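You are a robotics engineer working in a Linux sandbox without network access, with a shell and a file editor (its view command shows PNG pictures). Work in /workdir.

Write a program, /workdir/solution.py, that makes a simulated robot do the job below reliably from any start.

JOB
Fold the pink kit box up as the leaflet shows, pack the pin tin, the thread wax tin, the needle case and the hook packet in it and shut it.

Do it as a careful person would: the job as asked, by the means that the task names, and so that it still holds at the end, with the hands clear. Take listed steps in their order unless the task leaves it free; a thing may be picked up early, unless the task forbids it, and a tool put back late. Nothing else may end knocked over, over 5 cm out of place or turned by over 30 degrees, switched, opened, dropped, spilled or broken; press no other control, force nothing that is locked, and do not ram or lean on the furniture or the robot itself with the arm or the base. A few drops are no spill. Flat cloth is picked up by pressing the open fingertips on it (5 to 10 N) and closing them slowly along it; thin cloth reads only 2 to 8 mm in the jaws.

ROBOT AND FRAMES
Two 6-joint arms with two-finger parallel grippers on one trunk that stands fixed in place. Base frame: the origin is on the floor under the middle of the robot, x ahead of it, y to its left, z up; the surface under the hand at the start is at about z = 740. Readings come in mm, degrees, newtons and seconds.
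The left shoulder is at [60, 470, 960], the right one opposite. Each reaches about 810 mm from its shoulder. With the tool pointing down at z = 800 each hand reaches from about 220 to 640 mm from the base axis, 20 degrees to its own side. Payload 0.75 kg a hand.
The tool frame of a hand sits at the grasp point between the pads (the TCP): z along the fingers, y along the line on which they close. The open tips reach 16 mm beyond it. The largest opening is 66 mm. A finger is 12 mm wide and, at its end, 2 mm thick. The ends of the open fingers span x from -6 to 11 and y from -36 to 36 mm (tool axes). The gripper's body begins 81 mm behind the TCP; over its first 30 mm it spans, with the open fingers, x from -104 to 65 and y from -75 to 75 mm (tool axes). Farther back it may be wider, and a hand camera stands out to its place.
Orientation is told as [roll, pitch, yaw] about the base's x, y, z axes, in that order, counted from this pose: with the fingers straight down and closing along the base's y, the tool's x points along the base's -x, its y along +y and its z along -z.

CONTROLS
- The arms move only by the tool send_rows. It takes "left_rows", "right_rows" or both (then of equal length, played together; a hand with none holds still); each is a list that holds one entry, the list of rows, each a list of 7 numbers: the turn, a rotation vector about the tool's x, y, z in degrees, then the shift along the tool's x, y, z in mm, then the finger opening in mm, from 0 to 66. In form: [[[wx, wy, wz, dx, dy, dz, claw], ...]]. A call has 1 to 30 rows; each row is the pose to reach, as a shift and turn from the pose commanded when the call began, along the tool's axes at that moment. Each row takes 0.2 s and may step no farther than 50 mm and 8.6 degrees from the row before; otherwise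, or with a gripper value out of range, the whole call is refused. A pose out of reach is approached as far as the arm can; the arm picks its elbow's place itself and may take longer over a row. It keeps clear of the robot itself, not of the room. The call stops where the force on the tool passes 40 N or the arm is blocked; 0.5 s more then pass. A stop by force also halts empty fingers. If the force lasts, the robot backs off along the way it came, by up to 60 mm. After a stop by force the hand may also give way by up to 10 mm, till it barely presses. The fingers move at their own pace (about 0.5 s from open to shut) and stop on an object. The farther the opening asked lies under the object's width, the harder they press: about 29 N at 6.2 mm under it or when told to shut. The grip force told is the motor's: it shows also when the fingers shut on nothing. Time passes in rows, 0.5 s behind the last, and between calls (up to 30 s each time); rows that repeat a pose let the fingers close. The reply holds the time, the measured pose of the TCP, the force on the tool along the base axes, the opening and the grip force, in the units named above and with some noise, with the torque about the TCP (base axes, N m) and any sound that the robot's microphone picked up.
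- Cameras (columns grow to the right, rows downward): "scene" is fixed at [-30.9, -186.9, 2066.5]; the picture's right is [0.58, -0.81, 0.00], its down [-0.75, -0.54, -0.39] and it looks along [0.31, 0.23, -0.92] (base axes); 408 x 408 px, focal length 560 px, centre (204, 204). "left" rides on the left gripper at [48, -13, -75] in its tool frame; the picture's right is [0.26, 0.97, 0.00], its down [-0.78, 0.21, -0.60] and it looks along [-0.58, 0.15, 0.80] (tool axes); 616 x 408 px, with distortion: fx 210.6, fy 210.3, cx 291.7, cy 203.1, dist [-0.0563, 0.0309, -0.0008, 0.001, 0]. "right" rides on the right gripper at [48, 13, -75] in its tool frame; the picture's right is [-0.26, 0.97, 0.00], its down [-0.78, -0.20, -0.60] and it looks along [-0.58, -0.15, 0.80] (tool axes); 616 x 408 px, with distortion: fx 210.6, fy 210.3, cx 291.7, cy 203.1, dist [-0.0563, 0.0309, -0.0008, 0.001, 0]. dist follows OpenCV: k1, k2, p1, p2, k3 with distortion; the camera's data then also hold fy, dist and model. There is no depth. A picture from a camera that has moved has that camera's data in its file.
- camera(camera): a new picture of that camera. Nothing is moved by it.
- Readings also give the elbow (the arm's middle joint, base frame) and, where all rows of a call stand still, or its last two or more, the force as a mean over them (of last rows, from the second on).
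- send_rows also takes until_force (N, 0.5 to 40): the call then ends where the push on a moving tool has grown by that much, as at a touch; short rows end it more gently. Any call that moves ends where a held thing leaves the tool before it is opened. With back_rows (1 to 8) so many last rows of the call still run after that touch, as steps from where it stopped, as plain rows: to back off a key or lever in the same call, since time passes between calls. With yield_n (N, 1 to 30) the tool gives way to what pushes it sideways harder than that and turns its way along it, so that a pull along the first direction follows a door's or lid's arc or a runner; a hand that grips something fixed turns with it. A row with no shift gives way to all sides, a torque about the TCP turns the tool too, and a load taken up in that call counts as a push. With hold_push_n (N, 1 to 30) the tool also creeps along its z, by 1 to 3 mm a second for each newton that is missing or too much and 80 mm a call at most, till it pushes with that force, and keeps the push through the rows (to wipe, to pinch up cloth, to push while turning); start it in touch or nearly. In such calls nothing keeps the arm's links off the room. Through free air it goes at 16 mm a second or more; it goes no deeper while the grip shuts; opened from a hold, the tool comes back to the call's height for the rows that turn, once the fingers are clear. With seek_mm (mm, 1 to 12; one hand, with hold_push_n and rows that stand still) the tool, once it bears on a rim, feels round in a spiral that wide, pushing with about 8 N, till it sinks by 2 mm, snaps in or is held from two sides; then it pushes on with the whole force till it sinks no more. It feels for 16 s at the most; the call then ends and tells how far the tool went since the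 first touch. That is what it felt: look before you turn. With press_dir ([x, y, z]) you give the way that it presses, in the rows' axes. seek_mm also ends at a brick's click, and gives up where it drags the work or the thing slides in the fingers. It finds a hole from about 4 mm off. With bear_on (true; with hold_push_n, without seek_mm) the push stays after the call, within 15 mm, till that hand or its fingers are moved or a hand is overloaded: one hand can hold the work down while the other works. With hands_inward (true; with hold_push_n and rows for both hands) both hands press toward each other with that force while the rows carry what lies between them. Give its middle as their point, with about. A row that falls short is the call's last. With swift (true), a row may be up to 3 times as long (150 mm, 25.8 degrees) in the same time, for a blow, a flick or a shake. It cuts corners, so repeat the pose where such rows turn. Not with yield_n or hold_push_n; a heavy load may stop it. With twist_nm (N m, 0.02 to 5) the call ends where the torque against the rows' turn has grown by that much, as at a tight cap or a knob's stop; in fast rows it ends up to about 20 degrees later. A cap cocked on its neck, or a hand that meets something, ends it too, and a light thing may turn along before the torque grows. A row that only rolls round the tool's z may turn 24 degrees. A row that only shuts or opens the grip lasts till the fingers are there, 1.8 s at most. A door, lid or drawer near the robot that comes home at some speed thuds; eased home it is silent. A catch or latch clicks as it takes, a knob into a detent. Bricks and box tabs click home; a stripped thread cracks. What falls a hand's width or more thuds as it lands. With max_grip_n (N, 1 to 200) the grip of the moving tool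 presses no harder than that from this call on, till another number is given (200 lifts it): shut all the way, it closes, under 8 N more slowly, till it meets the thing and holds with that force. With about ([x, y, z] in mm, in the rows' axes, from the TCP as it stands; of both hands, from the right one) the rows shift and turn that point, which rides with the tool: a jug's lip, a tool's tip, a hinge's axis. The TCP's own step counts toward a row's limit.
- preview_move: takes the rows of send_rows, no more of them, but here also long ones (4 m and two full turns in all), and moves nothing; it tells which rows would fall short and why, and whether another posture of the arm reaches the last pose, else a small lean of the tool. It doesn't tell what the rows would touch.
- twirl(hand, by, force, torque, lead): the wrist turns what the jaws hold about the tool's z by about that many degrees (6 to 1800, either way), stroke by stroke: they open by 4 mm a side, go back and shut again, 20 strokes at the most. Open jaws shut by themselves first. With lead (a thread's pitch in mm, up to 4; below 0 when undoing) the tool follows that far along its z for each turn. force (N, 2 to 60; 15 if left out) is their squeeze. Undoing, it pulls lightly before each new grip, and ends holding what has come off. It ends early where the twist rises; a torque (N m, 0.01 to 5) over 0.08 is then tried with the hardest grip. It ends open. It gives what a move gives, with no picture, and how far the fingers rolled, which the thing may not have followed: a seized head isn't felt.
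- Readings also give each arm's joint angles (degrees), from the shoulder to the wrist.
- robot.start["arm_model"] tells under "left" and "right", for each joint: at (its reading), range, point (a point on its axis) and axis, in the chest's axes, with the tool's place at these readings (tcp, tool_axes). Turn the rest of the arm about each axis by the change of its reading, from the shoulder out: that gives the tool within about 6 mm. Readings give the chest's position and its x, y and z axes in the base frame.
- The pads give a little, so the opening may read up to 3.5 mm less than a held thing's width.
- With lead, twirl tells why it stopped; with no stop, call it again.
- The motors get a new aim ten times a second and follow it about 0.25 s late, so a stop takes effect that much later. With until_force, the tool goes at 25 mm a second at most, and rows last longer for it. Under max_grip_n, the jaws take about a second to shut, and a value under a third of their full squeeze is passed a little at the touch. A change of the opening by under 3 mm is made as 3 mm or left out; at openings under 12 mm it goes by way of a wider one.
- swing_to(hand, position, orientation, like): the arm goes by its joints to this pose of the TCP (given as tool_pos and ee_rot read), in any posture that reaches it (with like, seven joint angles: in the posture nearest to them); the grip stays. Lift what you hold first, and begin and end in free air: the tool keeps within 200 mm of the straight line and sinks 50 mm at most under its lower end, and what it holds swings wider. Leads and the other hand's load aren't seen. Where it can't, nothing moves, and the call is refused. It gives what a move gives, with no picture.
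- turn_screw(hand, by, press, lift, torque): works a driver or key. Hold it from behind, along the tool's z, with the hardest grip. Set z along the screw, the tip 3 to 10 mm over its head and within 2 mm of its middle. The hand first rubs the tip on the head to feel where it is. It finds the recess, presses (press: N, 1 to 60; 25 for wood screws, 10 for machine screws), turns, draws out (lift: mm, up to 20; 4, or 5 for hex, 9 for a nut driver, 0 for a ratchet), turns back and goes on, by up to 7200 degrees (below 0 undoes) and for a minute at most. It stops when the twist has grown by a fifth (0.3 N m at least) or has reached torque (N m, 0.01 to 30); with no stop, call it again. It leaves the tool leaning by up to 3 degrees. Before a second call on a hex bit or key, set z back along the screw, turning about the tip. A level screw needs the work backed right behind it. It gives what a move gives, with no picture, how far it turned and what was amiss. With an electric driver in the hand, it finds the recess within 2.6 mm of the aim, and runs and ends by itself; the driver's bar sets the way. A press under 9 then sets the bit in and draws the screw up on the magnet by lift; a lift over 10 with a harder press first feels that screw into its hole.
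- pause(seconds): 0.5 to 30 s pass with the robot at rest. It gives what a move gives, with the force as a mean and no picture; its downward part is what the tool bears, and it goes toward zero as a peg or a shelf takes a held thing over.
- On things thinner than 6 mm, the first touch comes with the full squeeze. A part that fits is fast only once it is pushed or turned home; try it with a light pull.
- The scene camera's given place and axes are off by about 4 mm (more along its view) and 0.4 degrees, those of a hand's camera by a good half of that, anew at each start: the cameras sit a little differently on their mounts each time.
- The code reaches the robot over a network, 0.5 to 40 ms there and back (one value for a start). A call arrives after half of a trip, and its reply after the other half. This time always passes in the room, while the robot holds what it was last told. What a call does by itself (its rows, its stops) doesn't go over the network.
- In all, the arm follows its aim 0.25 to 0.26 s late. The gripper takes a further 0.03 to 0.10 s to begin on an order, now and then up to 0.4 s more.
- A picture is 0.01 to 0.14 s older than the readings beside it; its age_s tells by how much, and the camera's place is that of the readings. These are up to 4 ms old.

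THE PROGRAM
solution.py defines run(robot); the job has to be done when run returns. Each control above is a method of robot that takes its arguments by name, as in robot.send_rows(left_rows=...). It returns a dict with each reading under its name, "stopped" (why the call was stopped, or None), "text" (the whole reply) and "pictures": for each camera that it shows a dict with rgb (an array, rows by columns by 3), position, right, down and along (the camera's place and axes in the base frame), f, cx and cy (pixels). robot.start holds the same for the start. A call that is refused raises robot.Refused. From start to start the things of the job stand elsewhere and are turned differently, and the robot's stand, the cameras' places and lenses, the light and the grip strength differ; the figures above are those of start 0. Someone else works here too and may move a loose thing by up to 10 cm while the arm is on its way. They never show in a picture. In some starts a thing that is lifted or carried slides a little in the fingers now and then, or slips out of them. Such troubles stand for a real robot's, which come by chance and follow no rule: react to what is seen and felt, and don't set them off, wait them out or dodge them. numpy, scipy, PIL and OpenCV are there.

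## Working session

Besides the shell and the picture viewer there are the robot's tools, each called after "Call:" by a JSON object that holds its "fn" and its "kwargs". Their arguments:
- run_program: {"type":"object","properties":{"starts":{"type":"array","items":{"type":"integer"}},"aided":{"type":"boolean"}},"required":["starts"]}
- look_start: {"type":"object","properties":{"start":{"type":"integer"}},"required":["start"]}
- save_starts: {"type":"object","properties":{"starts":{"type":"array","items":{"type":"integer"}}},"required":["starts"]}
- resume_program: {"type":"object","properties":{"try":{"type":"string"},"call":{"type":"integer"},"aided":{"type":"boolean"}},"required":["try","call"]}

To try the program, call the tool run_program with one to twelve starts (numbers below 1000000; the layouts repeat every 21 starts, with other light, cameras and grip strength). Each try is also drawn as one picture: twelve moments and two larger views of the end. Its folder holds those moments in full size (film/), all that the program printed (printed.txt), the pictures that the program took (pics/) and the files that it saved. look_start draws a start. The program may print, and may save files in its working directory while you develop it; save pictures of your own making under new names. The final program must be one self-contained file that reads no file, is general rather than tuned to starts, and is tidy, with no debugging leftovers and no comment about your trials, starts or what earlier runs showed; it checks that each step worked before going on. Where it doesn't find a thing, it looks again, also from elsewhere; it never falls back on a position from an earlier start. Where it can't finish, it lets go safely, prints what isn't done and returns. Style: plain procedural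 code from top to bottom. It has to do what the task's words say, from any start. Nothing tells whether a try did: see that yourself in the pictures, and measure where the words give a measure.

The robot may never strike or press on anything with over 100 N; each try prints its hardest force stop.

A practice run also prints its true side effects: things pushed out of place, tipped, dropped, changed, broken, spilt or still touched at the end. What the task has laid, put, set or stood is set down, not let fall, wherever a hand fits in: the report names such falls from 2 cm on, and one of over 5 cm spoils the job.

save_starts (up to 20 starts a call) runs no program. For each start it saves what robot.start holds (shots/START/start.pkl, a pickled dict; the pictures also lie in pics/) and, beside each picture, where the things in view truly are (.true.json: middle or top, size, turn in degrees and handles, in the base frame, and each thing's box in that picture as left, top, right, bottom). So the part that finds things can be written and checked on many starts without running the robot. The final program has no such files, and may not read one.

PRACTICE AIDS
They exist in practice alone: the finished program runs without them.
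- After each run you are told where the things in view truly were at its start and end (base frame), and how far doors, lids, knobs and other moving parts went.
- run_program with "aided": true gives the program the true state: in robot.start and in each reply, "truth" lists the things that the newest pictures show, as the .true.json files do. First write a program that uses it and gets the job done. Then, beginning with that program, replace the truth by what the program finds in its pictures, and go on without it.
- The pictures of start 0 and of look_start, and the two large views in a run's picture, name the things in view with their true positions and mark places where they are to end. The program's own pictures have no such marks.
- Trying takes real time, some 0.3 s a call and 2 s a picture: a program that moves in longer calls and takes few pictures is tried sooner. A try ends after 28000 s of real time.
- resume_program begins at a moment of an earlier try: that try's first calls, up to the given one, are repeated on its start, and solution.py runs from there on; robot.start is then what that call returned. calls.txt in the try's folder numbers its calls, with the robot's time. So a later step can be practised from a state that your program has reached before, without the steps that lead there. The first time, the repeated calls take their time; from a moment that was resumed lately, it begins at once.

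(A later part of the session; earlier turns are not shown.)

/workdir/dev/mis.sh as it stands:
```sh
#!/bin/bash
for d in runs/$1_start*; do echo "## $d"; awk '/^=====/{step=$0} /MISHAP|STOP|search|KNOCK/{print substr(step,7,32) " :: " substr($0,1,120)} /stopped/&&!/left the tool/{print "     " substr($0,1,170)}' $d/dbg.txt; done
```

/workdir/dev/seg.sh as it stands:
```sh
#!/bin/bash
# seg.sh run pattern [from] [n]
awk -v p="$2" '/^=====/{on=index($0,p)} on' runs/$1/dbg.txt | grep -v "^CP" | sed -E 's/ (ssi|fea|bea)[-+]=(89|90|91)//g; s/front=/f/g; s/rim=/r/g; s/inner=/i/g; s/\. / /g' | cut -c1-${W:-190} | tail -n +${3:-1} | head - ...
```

Call:
{"fn": "run_program", "kwargs": {"starts": [12,10,14,16,17,18,19], "aided": true}}

```text
start 12: the program ran to its end; ended at 1007 s after 537 calls; force stops 0; side effects: none; picture: runs/068_start12/film.png
truly, at the start (base frame, mm): pink kit box middle [364.0, -96.0, 741.0], turned 25.0 degrees; pin tin middle [531.0, 312.0, 757.0], turned -103.0 degrees; pink kit box inside top [363.0, -95.0, 743.0], turned 25.0 degrees; thread wax tin middle [514.0, 234.0, 757.0], turned -103.0 degrees; needle case middle [449.0, 289.0, 757.0], turned -99.0 degrees; hook packet middle [378.0, 305.0, 757.0], turned -108.0 degrees; pink kit box back wall middle [323.0, -9.0, 741.0], turned to -0.0 degrees (shut 90.0, open 0.0); pink kit box left side middle [255.0, -147.0, 741.0], turned to 0.0 degrees (shut 90.0, open 0.0); pink kit box left back ear middle [214.0, -61.0, 741.0], turned to 0.0 degrees (shut 90.0, open 0.0); pink kit box front wall middle [404.0, -183.0, 741.0], turned to -0.0 degrees (shut 90.0, open 0.0); pink kit box right side middle [473.0, -45.0, 741.0], turned to 0.0 degrees (shut 90.0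, open 0.0); pink kit box right back ear middle [433.0, 41.0, 741.0], turned to 0.0 degrees (shut 90.0, open 0.0); pink kit box lid middle [285.0, 73.0, 741.0], turned to -0.0 degrees (shut 90.0, open 0.0); pink kit box wall top middle [416.0, -208.0, 741.0], turned to -0.0 degrees (shut 90.0, open 0.0); pink kit box left front ear middle [296.0, -235.0, 741.0], turned to -0.0 degrees (shut 90.0, open 0.0); pink kit box inner wall middle [427.0, -232.0, 741.0], turned to -0.0 degrees (shut 90.0, open 0.0)
truly, at the end (base frame, mm): pink kit box middle [363.0, 34.0, 741.0], turned -120.0 degrees; pin tin middle [359.0, 72.0, 752.0], turned -133.0 degrees; pink kit box inside top [365.0, 33.0, 743.0], turned -120.0 degrees; thread wax tin middle [325.0, 16.0, 752.0], turned -133.0 degrees; needle case middle [409.0, 52.0, 752.0], turned -120.0 degrees; notions board middle [454.0, 288.0, 744.0], turned -103.0 degrees; pink kit box right lid wing middle [448.0, -120.0, 830.0], turned to 94.9 degrees (shut 90.0, open 0.0); pink kit box wall top middle [304.0, 69.0, 790.0], turned to 80.9 degrees (shut 90.0, open 0.0); pink kit box left side middle [411.0, 117.0, 766.0], turned to 91.5 degrees (shut 90.0, open 0.0); pink kit box front wall middle [301.0, 71.0, 766.0], turned to 89.5 degrees (shut 90.0, open 0.0); pink kit box inner wall middle [307.0, 67.0, 767.0], turned to 98.1 degrees (shut 90.0, open 0.0); pink kit box right side middle [314.0, -49.0, 766.0], turned to 88.9 degrees (shut 90.0, open 0.0); pink kit box right back ear middle [389.0, -62.0, 766.0], turned to 84.7 degrees (shut 90.0, open 0.0); pink kit box lid flap middle [540.0, -69.0, 874.0], turned to 70.9 degrees (shut 90.0, open 0.0); pink kit box left back ear middle [458.0, 59.0, 765.0], turned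 to 87.8 degrees (shut 90.0, open 0.0)
truly, parts that move: pink kit box back wall turns from 90 (shut) to 0 (open) degrees: -0 at the start, -1.9 to 90.7 on the way, 39.3 at the end; pink kit box left side turns from 90 (shut) to 0 (open) degrees: 0 at the start, 0 to 142.8 on the way, 91.5 at the end; pink kit box left back ear turns from 90 (shut) to 0 (open) degrees: 0 at the start, -18.3 to 151 on the way, 87.8 at the end; pink kit box front wall turns from 90 (shut) to 0 (open) degrees: -0 at the start, -0 to 90.6 on the way, 89.5 at the end; pink kit box right side turns from 90 (shut) to 0 (open) degrees: 0 at the start, 0 to 135.8 on the way, 88.9 at the end; pink kit box right back ear turns from 90 (shut) to 0 (open) degrees: 0 at the start, -2.7 to 143.4 on the way, 84.7 at the end; pink kit box lid turns from 90 (shut) to 0 (open) degrees: -0 at the start, -0.3 to 9.9 on the way, -0.3 at the end; pink kit box wall top turns from 90 (shut) to 0 (open) degrees: -0 at the start, -0 to 83.4 on the way, 80.9 at the end
Stopped: the hands have no room. Not done: pack the hook packet; shut the lid.

start 10: the program ran to its end; ended at 1074 s after 553 calls; force stops 0; side effects: none; picture: runs/068_start10/film.png
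truly, at the start (base frame, mm): pink kit box middle [377.0, -125.0, 741.0], turned -6.0 degrees; pin tin middle [533.0, 330.0, 757.0], turned -84.0 degrees; pink kit box inside top [377.0, -123.0, 743.0], turned -6.0 degrees; thread wax tin middle [542.0, 251.0, 757.0], turned -84.0 degrees; needle case middle [463.0, 282.0, 757.0], turned -80.0 degrees; hook packet middle [391.0, 274.0, 757.0], turned -89.0 degrees; pink kit box left back ear middle [266.0, -18.0, 741.0], turned to 0.0 degrees (shut 90.0, open 0.0); pink kit box left lid wing middle [286.0, 75.0, 741.0], turned to 0.0 degrees (shut 90.0, open 0.0); pink kit box back wall middle [386.0, -29.0, 741.0], turned to -0.0 degrees (shut 90.0, open 0.0); pink kit box left side middle [257.0, -113.0, 741.0], turned to 0.0 degrees (shut 90.0, open 0.0); pink kit box lid middle [395.0, 61.0, 741.0], turned to 0.0 degrees (shut 90.0, open 0.0); pink kit box lid flap middle [404.0, 146.0, 741.0], turned to 0.0 degrees (shut 90.0, open 0.0); pink kit box left front ear middle [247.0, -210.0, 741.0], turned to -0.0 degrees (shut 90.0, open 0.0); pink kit box right back ear middle [506.0, -42.0, 741.0], turned to 0.0 degrees (shut 90.0, open 0.0); pink kit box front wall middle [367.0, -220.0, 741.0], turned to -0.0 degrees (shut 90.0, open 0.0); pink kit box right lid wing middle [505.0, 53.0, 741.0], turned to 0.0 degrees (shut 90.0, open 0.0)
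truly, at the end (base frame, mm): pink kit box inside top [367.0, 31.0, 743.0], turned -122.0 degrees; notions board middle [468.0, 283.0, 744.0], turned -84.0 degrees; pink kit box wall top middle [307.0, 68.0, 790.0], turned to 81.5 degrees (shut 90.0, open 0.0); pink kit box left side middle [416.0, 113.0, 766.0], turned to 91.6 degrees (shut 90.0, open 0.0); pink kit box front wall middle [305.0, 70.0, 766.0], turned to 89.5 degrees (shut 90.0, open 0.0); pink kit box inner wall middle [311.0, 66.0, 767.0], turned to 97.5 degrees (shut 90.0, open 0.0); pink kit box lid flap middle [314.0, 64.0, 767.0], turned to 85.8 degrees (shut 90.0, open 0.0); pink kit box right side middle [314.0, -50.0, 766.0], turned to 89.6 degrees (shut 90.0, open 0.0); pink kit box right lid wing middle [322.0, -47.0, 770.0], turned to 94.6 degrees (shut 90.0, open 0.0); pink kit box lid middle [372.0, 28.0, 788.0], turned to 93.9 degrees (shut 90.0, open 0.0)
truly, parts that move: pink kit box left back ear turns from 90 (shut) to 0 (open) degrees: 0 at the start, -16.6 to 151.9 on the way, 89.5 at the end; pink kit box left lid wing turns from 90 (shut) to 0 (open) degrees: 0 at the start, 0 to 164.6 on the way, 96.1 at the end; pink kit box back wall turns from 90 (shut) to 0 (open) degrees: -0 at the start, -1 to 90.6 on the way, 87.5 at the end; pink kit box left side turns from 90 (shut) to 0 (open) degrees: 0 at the start, 0 to 142.2 on the way, 91.6 at the end; pink kit box lid turns from 90 (shut) to 0 (open) degrees: 0 at the start, -0.5 to 93.9 on the way, 93.9 at the end; pink kit box lid flap turns from 90 (shut) to 0 (open) degrees: 0 at the start, 0 to 120.3 on the way, 85.8 at the end; pink kit box left front ear turns from 90 (shut) to 0 (open) degrees: -0 at the start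, -16.7 to 142.3 on the way, 89.6 at the end; pink kit box right back ear turns from 90 (shut) to 0 (open) degrees: 0 at the start, -5 to 140.1 on the way, 89.4 at the end
The box is folded, packed and shut.

start 14: the program ran to its end; ended at 1224 s after 625 calls; force stops 1, the hardest at 40 N; side effects: none; picture: runs/068_start14/film.png
truly, at the start (base frame, mm): pink kit box middle [401.0, -65.0, 741.0], turned -165.0 degrees; pin tin middle [528.0, 294.0, 757.0], turned -94.0 degrees; pink kit box inside top [401.0, -67.0, 743.0], turned -165.0 degrees; thread wax tin middle [523.0, 214.0, 757.0], turned -94.0 degrees; needle case middle [451.0, 259.0, 757.0], turned -90.0 degrees; hook packet middle [378.0, 263.0, 757.0], turned -99.0 degrees; pink kit box right front ear middle [259.0, -3.0, 741.0], turned to -0.0 degrees (shut 90.0, open 0.0); pink kit box right side middle [284.0, -97.0, 741.0], turned to 0.0 degrees (shut 90.0, open 0.0); pink kit box front wall middle [376.0, 27.0, 741.0], turned to -0.0 degrees (shut 90.0, open 0.0); pink kit box wall top middle [368.0, 53.0, 741.0], turned to -0.0 degrees (shut 90.0, open 0.0); pink kit box inner wall middle [361.0, 79.0, 741.0], turned to -0.0 degrees (shut 90.0, open 0.0); pink kit box right back ear middle [309.0, -189.0, 741.0], turned to 0.0 degrees (shut 90.0, open 0.0); pink kit box back wall middle [425.0, -158.0, 741.0], turned to -0.0 degrees (shut 90.0, open 0.0); pink kit box left front ear middle [491.0, 60.0, 741.0], turned to -0.0 degrees (shut 90.0, open 0.0); pink kit box left side middle [517.0, -34.0, 741.0], turned to 0.0 degrees (shut 90.0, open 0.0); pink kit box right lid wing middle [344.0, -277.0, 741.0], turned to 0.0 degrees (shut 90.0, open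 0.0)
truly, at the end (base frame, mm): pink kit box middle [361.0, 40.0, 741.0], turned -120.0 degrees; pin tin middle [357.0, 82.0, 752.0], turned -126.0 degrees; pink kit box inside top [362.0, 39.0, 743.0], turned -120.0 degrees; thread wax tin middle [318.0, 30.0, 752.0], turned -126.0 degrees; notions board middle [456.0, 259.0, 744.0], turned -94.0 degrees; pink kit box wall top middle [302.0, 74.0, 790.0], turned to 86.8 degrees (shut 90.0, open 0.0); pink kit box left side middle [410.0, 123.0, 766.0], turned to 90.2 degrees (shut 90.0, open 0.0); pink kit box left lid wing middle [411.0, 116.0, 770.0], turned to 94.0 degrees (shut 90.0, open 0.0); pink kit box front wall middle [299.0, 76.0, 766.0], turned to 89.4 degrees (shut 90.0, open 0.0); pink kit box inner wall middle [305.0, 72.0, 766.0], turned to 92.4 degrees (shut 90.0, open 0.0); pink kit box lid flap middle [309.0, 70.0, 768.0], turned to 86.2 degrees (shut 90.0, open 0.0); pink kit box right lid wing middle [319.0, -41.0, 770.0], turned to 94.8 degrees (shut 90.0, open 0.0); pink kit box right side middle [312.0, -43.0, 766.0], turned to 91.5 degrees (shut 90.0, open 0.0); pink kit box lid middle [367.0, 36.0, 788.0], turned to 93.5 degrees (shut 90.0, open 0.0)
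truly, parts that move: pink kit box right front ear turns from 90 (shut) to 0 (open) degrees: -0 at the start, -13.7 to 141.5 on the way, 89.6 at the end; pink kit box right side turns from 90 (shut) to 0 (open) degrees: 0 at the start, 0 to 141.1 on the way, 91.5 at the end; pink kit box front wall turns from 90 (shut) to 0 (open) degrees: -0 at the start, -1.8 to 90.7 on the way, 89.4 at the end; pink kit box wall top turns from 90 (shut) to 0 (open) degrees: -0 at the start, -0 to 88.2 on the way, 86.8 at the end; pink kit box inner wall turns from 90 (shut) to 0 (open) degrees: -0 at the start, -0 to 134.1 on the way, 92.4 at the end; pink kit box right back ear turns from 90 (shut) to 0 (open) degrees: 0 at the start, -13.7 to 153.1 on the way, 89.5 at the end; pink kit box back wall turns from 90 (shut) to 0 (open) degrees: -0 at the start, -1 to 90.9 on the way, 87.4 at the end; pink kit box left front ear turns from 90 (shut) to 0 (open) degrees: -0 at the start, -4.9 to 141.7 on the way, 89.6 at the end
The box is folded, packed and shut.

start 16: the program ran to its end; ended at 768 s after 391 calls; force stops 0; side effects: none; picture: runs/068_start16/film.png
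truly, at the start (base frame, mm): pink kit box middle [392.0, -114.0, 741.0], turned 10.0 degrees; pin tin middle [516.0, 343.0, 757.0], turned -76.0 degrees; pink kit box inside top [392.0, -112.0, 743.0], turned 10.0 degrees; thread wax tin middle [536.0, 265.0, 757.0], turned -76.0 degrees; needle case middle [453.0, 285.0, 757.0], turned -72.0 degrees; hook packet middle [383.0, 267.0, 757.0], turned -81.0 degrees; pink kit box back wall middle [376.0, -19.0, 741.0], turned to -0.0 degrees (shut 90.0, open 0.0); pink kit box lid middle [360.0, 70.0, 741.0], turned to 0.0 degrees (shut 90.0, open 0.0); pink kit box left back ear middle [257.0, -41.0, 741.0], turned to 0.0 degrees (shut 90.0, open 0.0); pink kit box left lid wing middle [251.0, 54.0, 741.0], turned to 0.0 degrees (shut 90.0, open 0.0); pink kit box right back ear middle [495.0, 1.0, 741.0], turned to 0.0 degrees (shut 90.0, open 0.0); pink kit box left side middle [274.0, -134.0, 741.0], turned to 0.0 degrees (shut 90.0, open 0.0); pink kit box right lid wing middle [468.0, 92.0, 741.0], turned to 0.0 degrees (shut 90.0, open 0.0); pink kit box lid flap middle [345.0, 155.0, 741.0], turned to 0.0 degrees (shut 90.0, open 0.0); notions board middle [458.0, 287.0, 744.0], turned -76.0 degrees; pink kit box right side middle [511.0, -93.0, 741.0], turned to 0.0 degrees (shut 90.0, open 0.0)
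truly, at the end (base frame, mm): pink kit box middle [379.0, -115.0, 742.0], turned -19.0 degrees; pin tin middle [516.0, 343.0, 757.0], turned -76.0 degrees; pink kit box inside top [380.0, -113.0, 743.0], turned -19.0 degrees; thread wax tin middle [536.0, 265.0, 757.0], turned -76.0 degrees; needle case middle [453.0, 285.0, 757.0], turned -72.0 degrees; hook packet middle [383.0, 267.0, 757.0], turned -81.0 degrees; pink kit box wall top middle [346.0, -211.0, 783.0], turned to 21.8 degrees (shut 90.0, open 0.0); pink kit box inner wall middle [353.0, -192.0, 796.0], turned to 80.8 degrees (shut 90.0, open 0.0); pink kit box front wall middle [351.0, -196.0, 761.0], turned to 52.3 degrees (shut 90.0, open 0.0); pink kit box left front ear middle [289.0, -160.0, 769.0], turned to 81.8 degrees (shut 90.0, open 0.0); notions board middle [458.0, 287.0, 744.0], turned -76.0 degrees; pink kit box left side middle [285.0, -82.0, 765.0], turned to 82.7 degrees (shut 90.0, open 0.0); pink kit box left lid wing middle [336.0, 100.0, 742.0], turned to 0.4 degrees (shut 90.0, open 0.0); pink kit box right side middle [474.0, -147.0, 765.0], turned to 80.3 degrees (shut 90.0, open 0.0); pink kit box lid flap middle [467.0, 143.0, 742.0], turned to 0.1 degrees (shut 90.0, open 0.0); pink kit box left back ear middle [333.0, -25.0, 769.0], turned to 87.4 degrees (shut 90.0, open 0.0)
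truly, parts that move: pink kit box back wall turns from 90 (shut) to 0 (open) degrees: -0 at the start, -0.8 to 1.6 on the way, 0.1 at the end; pink kit box lid turns from 90 (shut) to 0 (open) degrees: 0 at the start, -0.1 to 0.6 on the way, -0 at the end; pink kit box left back ear turns from 90 (shut) to 0 (open) degrees: 0 at the start, -15.7 to 152.5 on the way, 87.4 at the end; pink kit box left lid wing turns from 90 (shut) to 0 (open) degrees: 0 at the start, 0 to 0.5 on the way, 0.4 at the end; pink kit box right back ear turns from 90 (shut) to 0 (open) degrees: 0 at the start, -6.1 to 151 on the way, 86.7 at the end; pink kit box left side turns from 90 (shut) to 0 (open) degrees: 0 at the start, 0 to 141.9 on the way, 82.7 at the end; pink kit box right lid wing turns from 90 (shut) to 0 (open) degrees: 0 at the start, 0 to 0.1 on the way, 0.1 at the end; pink kit box lid flap turns from 90 (shut) to 0 (open) degrees: 0 at the start, 0 to 0.2 on the way, 0.1 at the end
Stopped: the wall top did not close over the ears. Not done: click the inner wall down; press the inner wall home; fold the back wall up; fold the lid's flap in; fold the lid's left wing in; fold the lid's right wing in; set the tray down; press the inner wall home; pack the pin tin; pack the thread wax tin; pack the needle case; pack the hook packet; shut the lid.

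start 17: the program ran to its end; ended at 814 s after 431 calls; force stops 1, the hardest at 111 N; side effects: none; picture: runs/068_start17/film.png
truly, at the start (base frame, mm): pink kit box middle [455.0, -78.0, 741.0], turned 5.0 degrees; pin tin middle [507.0, 344.0, 757.0], turned -90.0 degrees; pink kit box inside top [455.0, -76.0, 743.0], turned 5.0 degrees; thread wax tin middle [507.0, 264.0, 757.0], turned -90.0 degrees; needle case middle [432.0, 305.0, 757.0], turned -86.0 degrees; hook packet middle [359.0, 305.0, 757.0], turned -95.0 degrees; pink kit box left back ear middle [327.0, 6.0, 741.0], turned to 0.0 degrees (shut 90.0, open 0.0); pink kit box left side middle [335.0, -89.0, 741.0], turned to 0.0 degrees (shut 90.0, open 0.0); pink kit box back wall middle [447.0, 17.0, 741.0], turned to -0.0 degrees (shut 90.0, open 0.0); pink kit box left lid wing middle [328.0, 100.0, 741.0], turned to 0.0 degrees (shut 90.0, open 0.0); pink kit box lid middle [438.0, 108.0, 741.0], turned to 0.0 degrees (shut 90.0, open 0.0); pink kit box left front ear middle [344.0, -186.0, 741.0], turned to -0.0 degrees (shut 90.0, open 0.0); pink kit box front wall middle [464.0, -173.0, 741.0], turned to -0.0 degrees (shut 90.0, open 0.0); pink kit box lid flap middle [431.0, 193.0, 741.0], turned to 0.0 degrees (shut 90.0, open 0.0); pink kit box right back ear middle [567.0, 28.0, 741.0], turned to 0.0 degrees (shut 90.0, open 0.0); pink kit box wall top middle [467.0, -201.0, 741.0], turned to -0.0 degrees (shut 90.0, open 0.0)
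truly, at the end (base frame, mm): pink kit box middle [385.0, -124.0, 742.0], turned -20.0 degrees; pin tin middle [507.0, 344.0, 757.0], turned -90.0 degrees; pink kit box inside top [386.0, -122.0, 743.0], turned -20.0 degrees; thread wax tin middle [507.0, 264.0, 757.0], turned -90.0 degrees; needle case middle [432.0, 305.0, 757.0], turned -86.0 degrees; hook packet middle [359.0, 305.0, 757.0], turned -95.0 degrees; pink kit box wall top middle [351.0, -220.0, 783.0], turned to 20.4 degrees (shut 90.0, open 0.0); pink kit box inner wall middle [358.0, -201.0, 797.0], turned to 79.5 degrees (shut 90.0, open 0.0); pink kit box front wall middle [356.0, -205.0, 761.0], turned to 52.3 degrees (shut 90.0, open 0.0); notions board middle [437.0, 305.0, 744.0], turned -90.0 degrees; pink kit box left front ear middle [294.0, -168.0, 769.0], turned to 82.1 degrees (shut 90.0, open 0.0); pink kit box left side middle [292.0, -90.0, 765.0], turned to 82.1 degrees (shut 90.0, open 0.0); pink kit box right side middle [480.0, -158.0, 765.0], turned to 79.7 degrees (shut 90.0, open 0.0); pink kit box left lid wing middle [346.0, 91.0, 742.0], turned to 1.3 degrees (shut 90.0, open 0.0); pink kit box lid flap middle [478.0, 132.0, 742.0], turned to 0.7 degrees (shut 90.0, open 0.0); pink kit box left back ear middle [340.0, -34.0, 769.0], turned to 86.5 degrees (shut 90.0, open 0.0)
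truly, parts that move: pink kit box left back ear turns from 90 (shut) to 0 (open) degrees: 0 at the start, -13.6 to 152.4 on the way, 86.5 at the end; pink kit box left side turns from 90 (shut) to 0 (open) degrees: 0 at the start, 0 to 141.1 on the way, 82.1 at the end; pink kit box back wall turns from 90 (shut) to 0 (open) degrees: -0 at the start, -1.9 to 2 on the way, -0 at the end; pink kit box left lid wing turns from 90 (shut) to 0 (open) degrees: 0 at the start, 0 to 1.4 on the way, 1.3 at the end; pink kit box lid turns from 90 (shut) to 0 (open) degrees: 0 at the start, 0 to 1.5 on the way, -0 at the end; pink kit box left front ear turns from 90 (shut) to 0 (open) degrees: -0 at the start, -13.6 to 142.4 on the way, 82.1 at the end; pink kit box front wall turns from 90 (shut) to 0 (open) degrees: -0 at the start, -0 to 90.8 on the way, 52.3 at the end; pink kit box lid flap turns from 90 (shut) to 0 (open) degrees: 0 at the start, 0 to 0.8 on the way, 0.7 at the end
Stopped: the wall top did not close over the ears. Not done: click the inner wall down; press the inner wall home; fold the back wall up; fold the lid's flap in; fold the lid's left wing in; fold the lid's right wing in; set the tray down; press the inner wall home; pack the pin tin; pack the thread wax tin; pack the needle case; pack the hook packet; shut the lid.

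start 18: the program ran to its end; ended at 1047 s after 541 calls; force stops 0; side effects: none; picture: runs/068_start18/film.png
truly, at the start (base frame, mm): pink kit box middle [368.0, -98.0, 741.0], turned -7.0 degrees; pin tin middle [534.0, 331.0, 757.0], turned -92.0 degrees; pink kit box inside top [368.0, -96.0, 743.0], turned -7.0 degrees; thread wax tin middle [531.0, 251.0, 757.0], turned -92.0 degrees; needle case middle [458.0, 293.0, 757.0], turned -88.0 degrees; hook packet middle [385.0, 295.0, 757.0], turned -97.0 degrees; pink kit box back wall middle [379.0, -3.0, 741.0], turned to -0.0 degrees (shut 90.0, open 0.0); pink kit box left back ear middle [259.0, 11.0, 741.0], turned to 0.0 degrees (shut 90.0, open 0.0); pink kit box lid middle [390.0, 87.0, 741.0], turned to 0.0 degrees (shut 90.0, open 0.0); pink kit box left side middle [248.0, -84.0, 741.0], turned to 0.0 degrees (shut 90.0, open 0.0); pink kit box left lid wing middle [281.0, 103.0, 741.0], turned to 0.0 degrees (shut 90.0, open 0.0); pink kit box right back ear middle [498.0, -18.0, 741.0], turned to 0.0 degrees (shut 90.0, open 0.0); pink kit box right side middle [487.0, -112.0, 741.0], turned to 0.0 degrees (shut 90.0, open 0.0); pink kit box right lid wing middle [499.0, 77.0, 741.0], turned to 0.0 degrees (shut 90.0, open 0.0); pink kit box front wall middle [356.0, -193.0, 741.0], turned to -0.0 degrees (shut 90.0, open 0.0); pink kit box lid flap middle [400.0, 172.0, 741.0], turned to 0.0 degrees (shut 90.0, open 0.0)
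truly, at the end (base frame, mm): pink kit box inside top [367.0, 38.0, 743.0], turned -121.0 degrees; notions board middle [462.0, 293.0, 744.0], turned -92.0 degrees; pink kit box wall top middle [307.0, 74.0, 790.0], turned to 86.5 degrees (shut 90.0, open 0.0); pink kit box left side middle [415.0, 121.0, 766.0], turned to 91.6 degrees (shut 90.0, open 0.0); pink kit box front wall middle [304.0, 76.0, 766.0], turned to 89.4 degrees (shut 90.0, open 0.0); pink kit box inner wall middle [310.0, 72.0, 766.0], turned to 92.7 degrees (shut 90.0, open 0.0); pink kit box lid flap middle [314.0, 70.0, 765.0], turned to 85.3 degrees (shut 90.0, open 0.0); pink kit box right side middle [316.0, -44.0, 766.0], turned to 89.6 degrees (shut 90.0, open 0.0); pink kit box right lid wing middle [323.0, -42.0, 769.0], turned to 91.5 degrees (shut 90.0, open 0.0); pink kit box lid middle [372.0, 35.0, 787.0], turned to 94.4 degrees (shut 90.0, open 0.0)
truly, parts that move: pink kit box back wall turns from 90 (shut) to 0 (open) degrees: -0 at the start, -1.6 to 90.6 on the way, 87.5 at the end; pink kit box left back ear turns from 90 (shut) to 0 (open) degrees: 0 at the start, -16.1 to 151.8 on the way, 87.9 at the end; pink kit box lid turns from 90 (shut) to 0 (open) degrees: 0 at the start, -0.3 to 94.4 on the way, 94.4 at the end; pink kit box left side turns from 90 (shut) to 0 (open) degrees: 0 at the start, 0 to 142 on the way, 91.6 at the end; pink kit box left lid wing turns from 90 (shut) to 0 (open) degrees: 0 at the start, 0 to 161.3 on the way, 93.5 at the end; pink kit box right back ear turns from 90 (shut) to 0 (open) degrees: 0 at the start, -2 to 141 on the way, 89.4 at the end; pink kit box right side turns from 90 (shut) to 0 (open) degrees: 0 at the start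, 0 to 135.4 on the way, 89.6 at the end; pink kit box right lid wing turns from 90 (shut) to 0 (open) degrees: 0 at the start, 0 to 158.3 on the way, 91.5 at the end
The box is folded, packed and shut.

start 19: the program ran to its end; ended at 946 s after 515 calls; force stops 0; side effects: none; picture: runs/068_start19/film.png
truly, at the start (base frame, mm): pink kit box middle [340.0, -52.0, 741.0], turned 26.0 degrees; pin tin middle [504.0, 346.0, 757.0], turned -90.0 degrees; pink kit box inside top [340.0, -50.0, 743.0], turned 26.0 degrees; thread wax tin middle [505.0, 266.0, 757.0], turned -90.0 degrees; needle case middle [429.0, 306.0, 757.0], turned -86.0 degrees; hook packet middle [356.0, 306.0, 757.0], turned -95.0 degrees; pink kit box back wall middle [298.0, 34.0, 741.0], turned to -0.0 degrees (shut 90.0, open 0.0); pink kit box front wall middle [383.0, -138.0, 741.0], turned to -0.0 degrees (shut 90.0, open 0.0); pink kit box right side middle [449.0, 2.0, 741.0], turned to 0.0 degrees (shut 90.0, open 0.0); pink kit box wall top middle [395.0, -162.0, 741.0], turned to -0.0 degrees (shut 90.0, open 0.0); pink kit box right back ear middle [406.0, 87.0, 741.0], turned to 0.0 degrees (shut 90.0, open 0.0); pink kit box left side middle [232.0, -105.0, 741.0], turned to 0.0 degrees (shut 90.0, open 0.0); pink kit box right front ear middle [492.0, -86.0, 741.0], turned to -0.0 degrees (shut 90.0, open 0.0); pink kit box inner wall middle [407.0, -186.0, 741.0], turned to -0.0 degrees (shut 90.0, open 0.0); pink kit box left back ear middle [190.0, -20.0, 741.0], turned to 0.0 degrees (shut 90.0, open 0.0); pink kit box left front ear middle [275.0, -192.0, 741.0], turned to -0.0 degrees (shut 90.0, open 0.0)
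truly, at the end (base frame, mm): pink kit box middle [392.0, -117.0, 741.0], turned -19.0 degrees; pin tin middle [504.0, 346.0, 757.0], turned -90.0 degrees; pink kit box inside top [392.0, -116.0, 743.0], turned -19.0 degrees; thread wax tin middle [505.0, 266.0, 757.0], turned -90.0 degrees; needle case middle [430.0, 306.0, 757.0], turned -86.0 degrees; hook packet middle [357.0, 306.0, 757.0], turned -95.0 degrees; pink kit box wall top middle [359.0, -214.0, 783.0], turned to 18.4 degrees (shut 90.0, open 0.0); pink kit box inner wall middle [365.0, -195.0, 797.0], turned to 80.8 degrees (shut 90.0, open 0.0); pink kit box front wall middle [364.0, -199.0, 761.0], turned to 52.2 degrees (shut 90.0, open 0.0); notions board middle [435.0, 306.0, 744.0], turned -90.0 degrees; pink kit box left front ear middle [302.0, -163.0, 769.0], turned to 82.4 degrees (shut 90.0, open 0.0); pink kit box right front ear middle [437.0, -209.0, 770.0], turned to 82.1 degrees (shut 90.0, open 0.0); pink kit box left side middle [298.0, -85.0, 766.0], turned to 83.5 degrees (shut 90.0, open 0.0); pink kit box left lid wing middle [348.0, 97.0, 742.0], turned to 0.6 degrees (shut 90.0, open 0.0); pink kit box right side middle [487.0, -150.0, 765.0], turned to 79.4 degrees (shut 90.0, open 0.0); pink kit box lid flap middle [479.0, 140.0, 742.0], turned to 0.6 degrees (shut 90.0, open 0.0)
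truly, parts that move: pink kit box back wall turns from 90 (shut) to 0 (open) degrees: -0 at the start, -0.6 to 1.2 on the way, 0 at the end; pink kit box front wall turns from 90 (shut) to 0 (open) degrees: -0 at the start, -0.1 to 90.7 on the way, 52.2 at the end; pink kit box right side turns from 90 (shut) to 0 (open) degrees: 0 at the start, 0 to 136.5 on the way, 79.4 at the end; pink kit box wall top turns from 90 (shut) to 0 (open) degrees: -0 at the start, -3 to 60.1 on the way, 18.4 at the end; pink kit box right back ear turns from 90 (shut) to 0 (open) degrees: 0 at the start, -4.1 to 145.2 on the way, 83.3 at the end; pink kit box left side turns from 90 (shut) to 0 (open) degrees: 0 at the start, 0 to 142.8 on the way, 83.5 at the end; pink kit box right front ear turns from 90 (shut) to 0 (open) degrees: -0 at the start, -4.1 to 142.6 on the way, 82.1 at the end; pink kit box inner wall turns from 90 (shut) to 0 (open) degrees: -0 at the start, -0 to 138.2 on the way, 80.8 at the end
Stopped: the wall top did not close over the ears. Not done: click the inner wall down; press the inner wall home; fold the back wall up; fold the lid's flap in; fold the lid's left wing in; fold the lid's right wing in; set the tray down; press the inner wall home; pack the pin tin; pack the thread wax tin; pack the needle case; pack the hook packet; shut the lid.
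```

```bash
cd /workdir; dev/mis.sh 068 | cut -c1-170; for s in 16 17 19; do echo "## $s"; W=150 dev/seg.sh 068_start$s "click" 1 22 | grep -v "key [1-4] "; done
```

```text
## runs/068_start10
fold the left side up 0 :: KNOCK [117] left back ear 0.0 -> -6.9
fold the left side up 0 :: KNOCK [117] left front ear 0.0 -> -6.9
fold the left side up 0 :: KNOCK [118] left back ear -6.9 -> -16.6
fold the left side up 0 :: KNOCK [118] left front ear -6.9 -> -16.7
fold the left side up 0 :: KNOCK [119] left back ear -16.6 -> -2.7
fold the left side up 0 :: KNOCK [119] left front ear -16.7 -> -2.7
fold the back wall up 0 :: search (9.6758199737436, array([343., -92., -37.]))
## runs/068_start12
fold the left side up 0 :: KNOCK [121] left back ear 0.1 -> -8.1
fold the left side up 0 :: KNOCK [121] left front ear 0.0 -> -8.1
fold the left side up 0 :: KNOCK [122] left back ear -8.1 -> -18.3
fold the left side up 0 :: KNOCK [122] left front ear -8.1 -> -18.3
fold the left side up 0 :: KNOCK [123] left back ear -18.3 -> -5.5
fold the left side up 0 :: KNOCK [123] left front ear -18.3 -> -5.6
fold the back wall up 0 :: search (11.411523885652734, array([358., -92., -30.]))
fold the back wall up 0 :: KNOCK [356] right back ear 91.8 -> 85.0
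pack the hook packet 0 :: search (-10, array([370., 35., -120.]))
pack the hook packet 0 :: search (-10, array([370., 35., -120.]))
pack the hook packet 0 :: search (-10, array([370., 35., -120.]))
pack the hook packet 0 :: search (-10, array([370., 35., -120.]))
pack the hook packet 0 :: MISHAP the hands have no room
pack the hook packet 1 :: search (-10, array([370., 35., -120.]))
pack the hook packet 1 :: search (-10, array([370., 35., -120.]))
pack the hook packet 1 :: search (-10, array([370., 35., -120.]))
pack the hook packet 1 :: search (-10, array([370., 35., -120.]))
pack the hook packet 1 :: MISHAP the hands have no room
pack the hook packet 2 :: search (-10, array([370., 35., -120.]))
pack the hook packet 2 :: search (-10, array([370., 35., -120.]))
pack the hook packet 2 :: search (-10, array([370., 35., -120.]))
pack the hook packet 2 :: search (-10, array([370., 35., -120.]))
pack the hook packet 2 :: MISHAP the hands have no room
pack the hook packet 3 :: search (-10, array([370., 35., -120.]))
pack the hook packet 3 :: search (-10, array([370., 35., -120.]))
pack the hook packet 3 :: search (-10, array([370., 35., -120.]))
pack the hook packet 3 :: search (-10, array([370., 35., -120.]))
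pack the hook packet 3 :: MISHAP the hands have no room
pack the hook packet 4 :: search (-10, array([370., 35., -120.]))
pack the hook packet 4 :: search (-10, array([370., 35., -120.]))
pack the hook packet 4 :: search (-10, array([370., 35., -120.]))
pack the hook packet 4 :: search (-10, array([370., 35., -120.]))
pack the hook packet 4 :: MISHAP the hands have no room
## runs/068_start14
     [127] stopped in row 20 (right hand): the force on the tool passed its limit at 40 N (the readings are from after the stop); the commanded pose is now the measured o
fold the right side up 0 :: MISHAP stopped in row 20 (right hand): the force on the tool passed its limit at 40 N (the readings are from after the s
     MISHAP stopped in row 20 (right hand): the force on the tool passed its limit at 40 N (the readings are from after the stop); the commanded pose is now the measured 
fold the right side up 1 :: KNOCK [164] right front ear -5.9 -> -13.7
fold the right side up 1 :: KNOCK [164] right back ear -5.9 -> -13.7
fold the right side up 1 :: KNOCK [165] right front ear -13.7 -> -0.0
fold the right side up 1 :: KNOCK [165] right back ear -13.7 -> -0.0
raise the front wall 0 :: KNOCK [285] left front ear 81.5 -> 89.8
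raise the front wall 0 :: KNOCK [285] right front ear 81.3 -> 89.4
raise the front wall 0 :: KNOCK [287] left front ear 91.3 -> 81.6
raise the front wall 0 :: KNOCK [287] right front ear 90.9 -> 81.4
click the inner wall down 0 :: MISHAP the left hand finds no free way
fold the back wall up 0 :: KNOCK [399] right back ear 91.7 -> 98.3
fold the back wall up 0 :: KNOCK [399] left back ear 91.6 -> 98.1
fold the back wall up 0 :: KNOCK [400] right back ear 98.3 -> 87.9
fold the back wall up 0 :: KNOCK [400] left back ear 98.1 -> 86.4
pack the pin tin 0 :: MISHAP stopped in row 7 (left hand): the held thing left the tool; the commanded pose is now the measured one
## runs/068_start16
fold the left side up 0 :: KNOCK [56] left back ear 0.0 -> -7.6
fold the left side up 0 :: KNOCK [56] left front ear 0.0 -> -7.7
fold the left side up 0 :: KNOCK [57] left back ear -7.6 -> -15.7
fold the left side up 0 :: KNOCK [57] left front ear -7.7 -> -15.8
fold the left side up 0 :: KNOCK [58] left back ear -15.7 -> -1.5
fold the left side up 0 :: KNOCK [58] left front ear -15.8 -> -1.5
raise the front wall 0 :: KNOCK [181] right front ear 81.4 -> 88.9
raise the front wall 0 :: KNOCK [181] left front ear 80.8 -> 89.0
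raise the front wall 0 :: KNOCK [183] left front ear 89.4 -> 81.5
raise the front wall 0 :: KNOCK [183] right front ear 89.3 -> 81.5
click the inner wall down 0 :: MISHAP the box does not look as expected
click the inner wall down 1 :: MISHAP the wall top did not close over the ears
click the inner wall down 2 :: MISHAP stopped in row 12 (right hand): the held thing left the tool; the commanded pose is now the measured one
click the inner wall down 3 :: MISHAP the wall top did not close over the ears
click the inner wall down 4 :: MISHAP the wall top did not close over the ears
## runs/068_start17
fold the left side up 0 :: KNOCK [57] left back ear -5.4 -> -13.6
fold the left side up 0 :: KNOCK [57] left front ear -5.4 -> -13.6
fold the left side up 0 :: KNOCK [58] left back ear -13.6 -> -0.6
fold the left side up 0 :: KNOCK [58] left front ear -13.6 -> -0.6
raise the front wall 0 :: KNOCK [180] right front ear 81.4 -> 90.9
raise the front wall 0 :: KNOCK [180] left front ear 81.9 -> 90.3
raise the front wall 0 :: KNOCK [182] left front ear 91.7 -> 82.1
raise the front wall 0 :: KNOCK [182] right front ear 92.3 -> 81.4
     [261] stopped in row 1 (left hand): the force on the tool passed its limit at 111 N (the readings are from after the stop); the commanded pose is now the measured on
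click the inner wall down 0 :: MISHAP stopped in row 1 (left hand): the force on the tool passed its limit at 111 N (the readings are from after the st
     MISHAP stopped in row 1 (left hand): the force on the tool passed its limit at 111 N (the readings are from after the stop); the commanded pose is now the measured o
click the inner wall down 1 :: MISHAP the wall top did not close over the ears
click the inner wall down 2 :: MISHAP the wall top did not close over the ears
click the inner wall down 3 :: MISHAP the wall top did not close over the ears
click the inner wall down 4 :: MISHAP the wall top did not close over the ears
## runs/068_start18
fold the left side up 0 :: KNOCK [103] left back ear 0.0 -> -6.4
fold the left side up 0 :: KNOCK [103] left front ear 0.0 -> -6.4
fold the left side up 0 :: KNOCK [104] left back ear -6.4 -> -16.1
fold the left side up 0 :: KNOCK [104] left front ear -6.4 -> -16.1
fold the left side up 0 :: KNOCK [105] left back ear -16.1 -> -2.4
fold the left side up 0 :: KNOCK [105] left front ear -16.1 -> -2.4
## runs/068_start19
fold the left side up 0 :: KNOCK [102] left back ear 0.0 -> -12.3
fold the left side up 0 :: KNOCK [102] left front ear 0.0 -> -12.3
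fold the left side up 0 :: KNOCK [104] left back ear -18.2 -> -5.0
fold the left side up 0 :: KNOCK [104] left front ear -18.2 -> -5.0
click the inner wall down 1 :: MISHAP the wall top did not close over the ears
click the inner wall down 2 :: MISHAP the wall top did not close over the ears
click the inner wall down 4 :: MISHAP the wall top did not close over the ears
## 16
===== click the inner wall down 0
PLAN 20/23 r (1, 1) hold ((-122, 25), array([1 , -0.3]), -1)
[203] look left 0.99/283 EST [387.1 -122.8 -19.5] f37 r8 i51 ssi-=81 fea-=80 ssi+=80 fea+=81 bea+=88 TRUE (383,-127,2,-19) f37 r5 i55 ssi-=79 fea-=81 
[207] look left 0.99/142 EST [386.8 -122.4 -19.1] f37 r8 i51 fea-=80 ssi+=80 fea+=81 bea+=88 TRUE (382,-128,2,-19) f37 r5 i55 fea-=86 bea-=88 bea+=87
[209] look right 0.99/240 EST [387.9 -123.5 -18.9] f37 r9 i49 fea-=81 ssi+=81 fea+=80 bea+=88 TRUE (382,-128,1,-19) f37 r5 i55 fea-=86 bea-=88 ssi+=78
[215] key 5 r tip[51.4 -45.6 50.2] err[-0.1 -2.5 -2.9] F15 w49.0 g0.7 (382,-129,1,-19) f90 r13 i94 bea-=88 bea+=87
[216] key 6 r tip[50.6 -46.7 39.2] err[-1.2 -0.5 -3.4] F16 w46.2 g0.9 (382,-129,1,-19) f84 r14 i117 bea-=88 ssi+=92 bea+=87
[217] key 7 r tip[50 -48.2 34.5] err[-1.8 5.7 0.3] F15 w46.2 g1.2 (381,-129,1,-20) f86 r13 i124 bea-=88 ssi+=92 bea+=87
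[218] key 8 r tip[48.4 -52.4 31.5] err[-3.5 1.7 -4.2] F18 w62.2 g0.4 (380,-131,1,-21) f88 r13 i129 bea-=88 bea+=87
[219] key 9 r tip[51 -54 31.3] err[-1.3 0.2 -3.7] F15 w62.6 g1.4 (379,-132,1,-21) f88 r13 i129 bea-=88 bea+=87
[220] key 10 r tip[50.6 -55.9 31.7] err[-1.3 -0.9 -3.3] F11 w35.9 g0.6 (379,-133,1,-22) f86 r12 i125 bea-=88 bea+=87
[221] stopped in row 3 (right hand): the held thing left the tool; the commanded pose is now the measured one
[222] key 11 r tip[51.5 -60.3 28.8] err[-0.4 -3.5 -4.5] F7 w22.8 g3.8 (379,-132,2,-21) f90 r12 i137 bea-=88 bea+=87
[224] shut r tip[53.7 -60.2 34.6] err[1.8 -3.8 -3.] F12 w17.9 g25.9 (382,-131,7,-20,t3) f91 r20 i137 back=1 bea-=88 bea+=87
[225] upright r tip[53 -68.4 27.1] err[0.9 -4.8 -2.8] F12 w9.2 g23.3 (381,-131,5,-20,t2) f91 r52 i125 bea-=88 bea+=87
drift left [1.6 3.3 -0.9] False
PLAN 11/24 l [-40 -70] l46
MISHAP the box does not look as expected
## 17
===== click the inner wall down 0
PLAN 20/14 r (1, 1) hold ((-122, 25), array([1 , -0.3]), -1)
[202] look left 0.91/276 EST [385.1 -123.6 -19.9] f39 r9 i52 ssi-=82 fea-=81 bea-=88 ssi+=78 fea+=82 bea+=82 TRUE (389,-126,2,-20) f38 r9 i52 ssi-=80 
[206] look left 0.90/146 EST [384.4 -122.8 -20.1] f39 r9 i52 fea-=81 bea-=88 ssi+=78 fea+=82 bea+=82 TRUE (387,-127,1,-21) f38 r9 i52 fea-=85 bea-=88 
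[208] look right 0.98/313 EST [383.5 -123.9 -20.2] f38 r9 i53 fea-=81 bea-=88 ssi+=79 fea+=82 bea+=82 TRUE (387,-127,1,-21) f38 r9 i52 fea-=86 bea-=88
[214] key 5 r tip[51.6 -44.8 51.2] err[0 -1.8 -2.] F15 w48.9 g0.6 (387,-127,1,-21) f90 r19 i89 bea-=88 ssi+=92 bea+=82
[215] key 6 r tip[51.5 -45.6 40.1] err[-0.3 0.6 -2.6] F17 w46.2 g1.0 (387,-127,1,-21) f83 r19 i113 bea-=88 ssi+=92 bea+=82
[216] key 7 r tip[50.4 -47.6 35.] err[-1.3 6.2 0.7] F18 w46.2 g1.3 (386,-128,1,-21) f86 r18 i121 bea-=88 ssi+=92 bea+=82
[217] key 8 r tip[48.4 -51 32.7] err[-3.6 3 -3.1] F17 w61.8 g0.3 (384,-130,1,-23) f88 r18 i125 bea-=88 bea+=82
[218] key 9 r tip[51.6 -53.4 32.7] err[-0.8 1 -2.4] F13 w62.1 g1.4 (384,-130,1,-23) f88 r18 i125 bea-=88 bea+=82
[219] key 10 r tip[51.1 -55.6 32.3] err[-0.7 -0.5 -2.8] F11 w35.6 g0.6 (384,-131,1,-23) f86 r17 i122 bea-=88 bea+=82
[220] stopped in row 3 (right hand): the held thing left the tool; the commanded pose is now the measured one
[221] key 11 r tip[51.8 -57.9 30.2] err[-0.1 -1.5 -3.4] F4 w23.5 g4.2 (384,-130,2,-22) f89 r16 i132 bea-=88 bea+=82
[223] shut r tip[53.3 -58.4 33.7] err[1.4 -2.2 -4.1] F10 w18.4 g22.7 (386,-128,6,-21,t2) f91 r22 i136 ssi-=92 bea-=88 bea+=82
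[224] upright r tip[51.4 -65.2 27.] err[-0.6 -2.3 -3.] F12 w10.8 g24.9 (385,-129,4,-22,t1) f91 r44 i128 ssi-=92 bea-=88 bea+=82
drift left [0.2 4.3 -0.5] False
PLAN 2/17 l [-70 -70] l41
[231] look left 0.97/400 EST [384.1 -123.1 -20.8] f90 r58 i122 bea-=88 bea+=82 TRUE (389,-127,7,-20,t2) f91 r58 i121 back=-1 ssi-=92 bea-=88 bea+=82
## 19
===== click the inner wall down 0
PLAN 22/16 r (1, 1) hold ((-122, 25), array([1 , -0.3]), -1)
[249] look left 0.92/279 EST [383.1 -122.4 -19.9] f35 r7 i50 ssi-=82 fea-=82 bea-=88 ssi+=79 fea+=82 bea+=83 TRUE (387,-123,2,-20) f34 r1 i58 ssi-=81 
[253] look left 0.92/108 EST [382.4 -122 -20.2] f35 r7 i50 fea-=82 bea-=88 ssi+=79 fea+=82 bea+=83 TRUE (385,-124,1,-20) f34 r1 i58 fea-=85 bea-=87 be
[255] look right 0.98/304 EST [382.2 -122.9 -20.2] f35 r5 i55 fea-=82 bea-=88 ssi+=80 fea+=82 bea+=83 TRUE (385,-124,1,-20) f34 r1 i58 fea-=86 bea-=87
[261] key 5 r tip[52.6 -44.6 49.6] err[0.9 -1.6 -3.5] F17 w48.7 g0.4 (385,-124,1,-20) f90 r9 i102 bea-=87 bea+=84
[262] key 6 r tip[51.9 -45.3 39.7] err[-0.2 0.9 -3.] F17 w45.6 g0.5 (385,-124,1,-20) f83 r9 i121 bea-=87 ssi+=92 bea+=84
[263] key 7 r tip[51.9 -45.4 37.5] err[-0.4 8.4 3.3] F26 w45.4 g0.1 (385,-124,1,-20) f84 r9 i123 bea-=87 ssi+=92 bea+=84
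[264] key 8 r tip[50.5 -48.7 36.5] err[-1.4 5.2 0.8] F17 w62.3 g0.4 (383,-125,1,-22) f86 r9 i126 bea-=87 bea+=84
[265] key 9 r tip[52.4 -50.3 35.4] err[0.2 3.8 0.3] F15 w62.6 g1.4 (383,-126,1,-22) f86 r9 i127 bea-=87 bea+=84
[266] key 10 r tip[52.7 -54.3 32.9] err[0.7 0.8 -2.2] F14 w35.3 g1.6 (382,-126,1,-22) f86 r8 i128 bea-=87 bea+=84
[267] stopped in row 3 (right hand): the held thing left the tool; the commanded pose is now the measured one
[268] key 11 r tip[52.5 -58.3 30.9] err[0.6 -1.7 -2.5] F9 w23.2 g4.0 (382,-126,2,-22) f90 r8 i138 bea-=87 bea+=84
[270] shut r tip[53.9 -59.9 32.4] err[2 -3.2 -5.] F10 w17.4 g33.5 (383,-125,5,-21,t2) f91 r21 i137 bea-=87 bea+=84
[271] upright r tip[52.6 -68 26.] err[0.7 -3.6 -4.] F13 w8.0 g33.0 (383,-125,4,-21,t1) f91 r55 i124 bea-=87 bea+=84
drift left [0.6 2.9 -0.7] False
PLAN 2/16 l [-70 -70] l41
[278] look left 0.95/335 EST [381.4 -121.3 -21.] f90 r58 i122 bea-=88 bea+=83 TRUE (386,-123,6,-20,t2) f91 r58 i121 bea-=87 bea+=84
```

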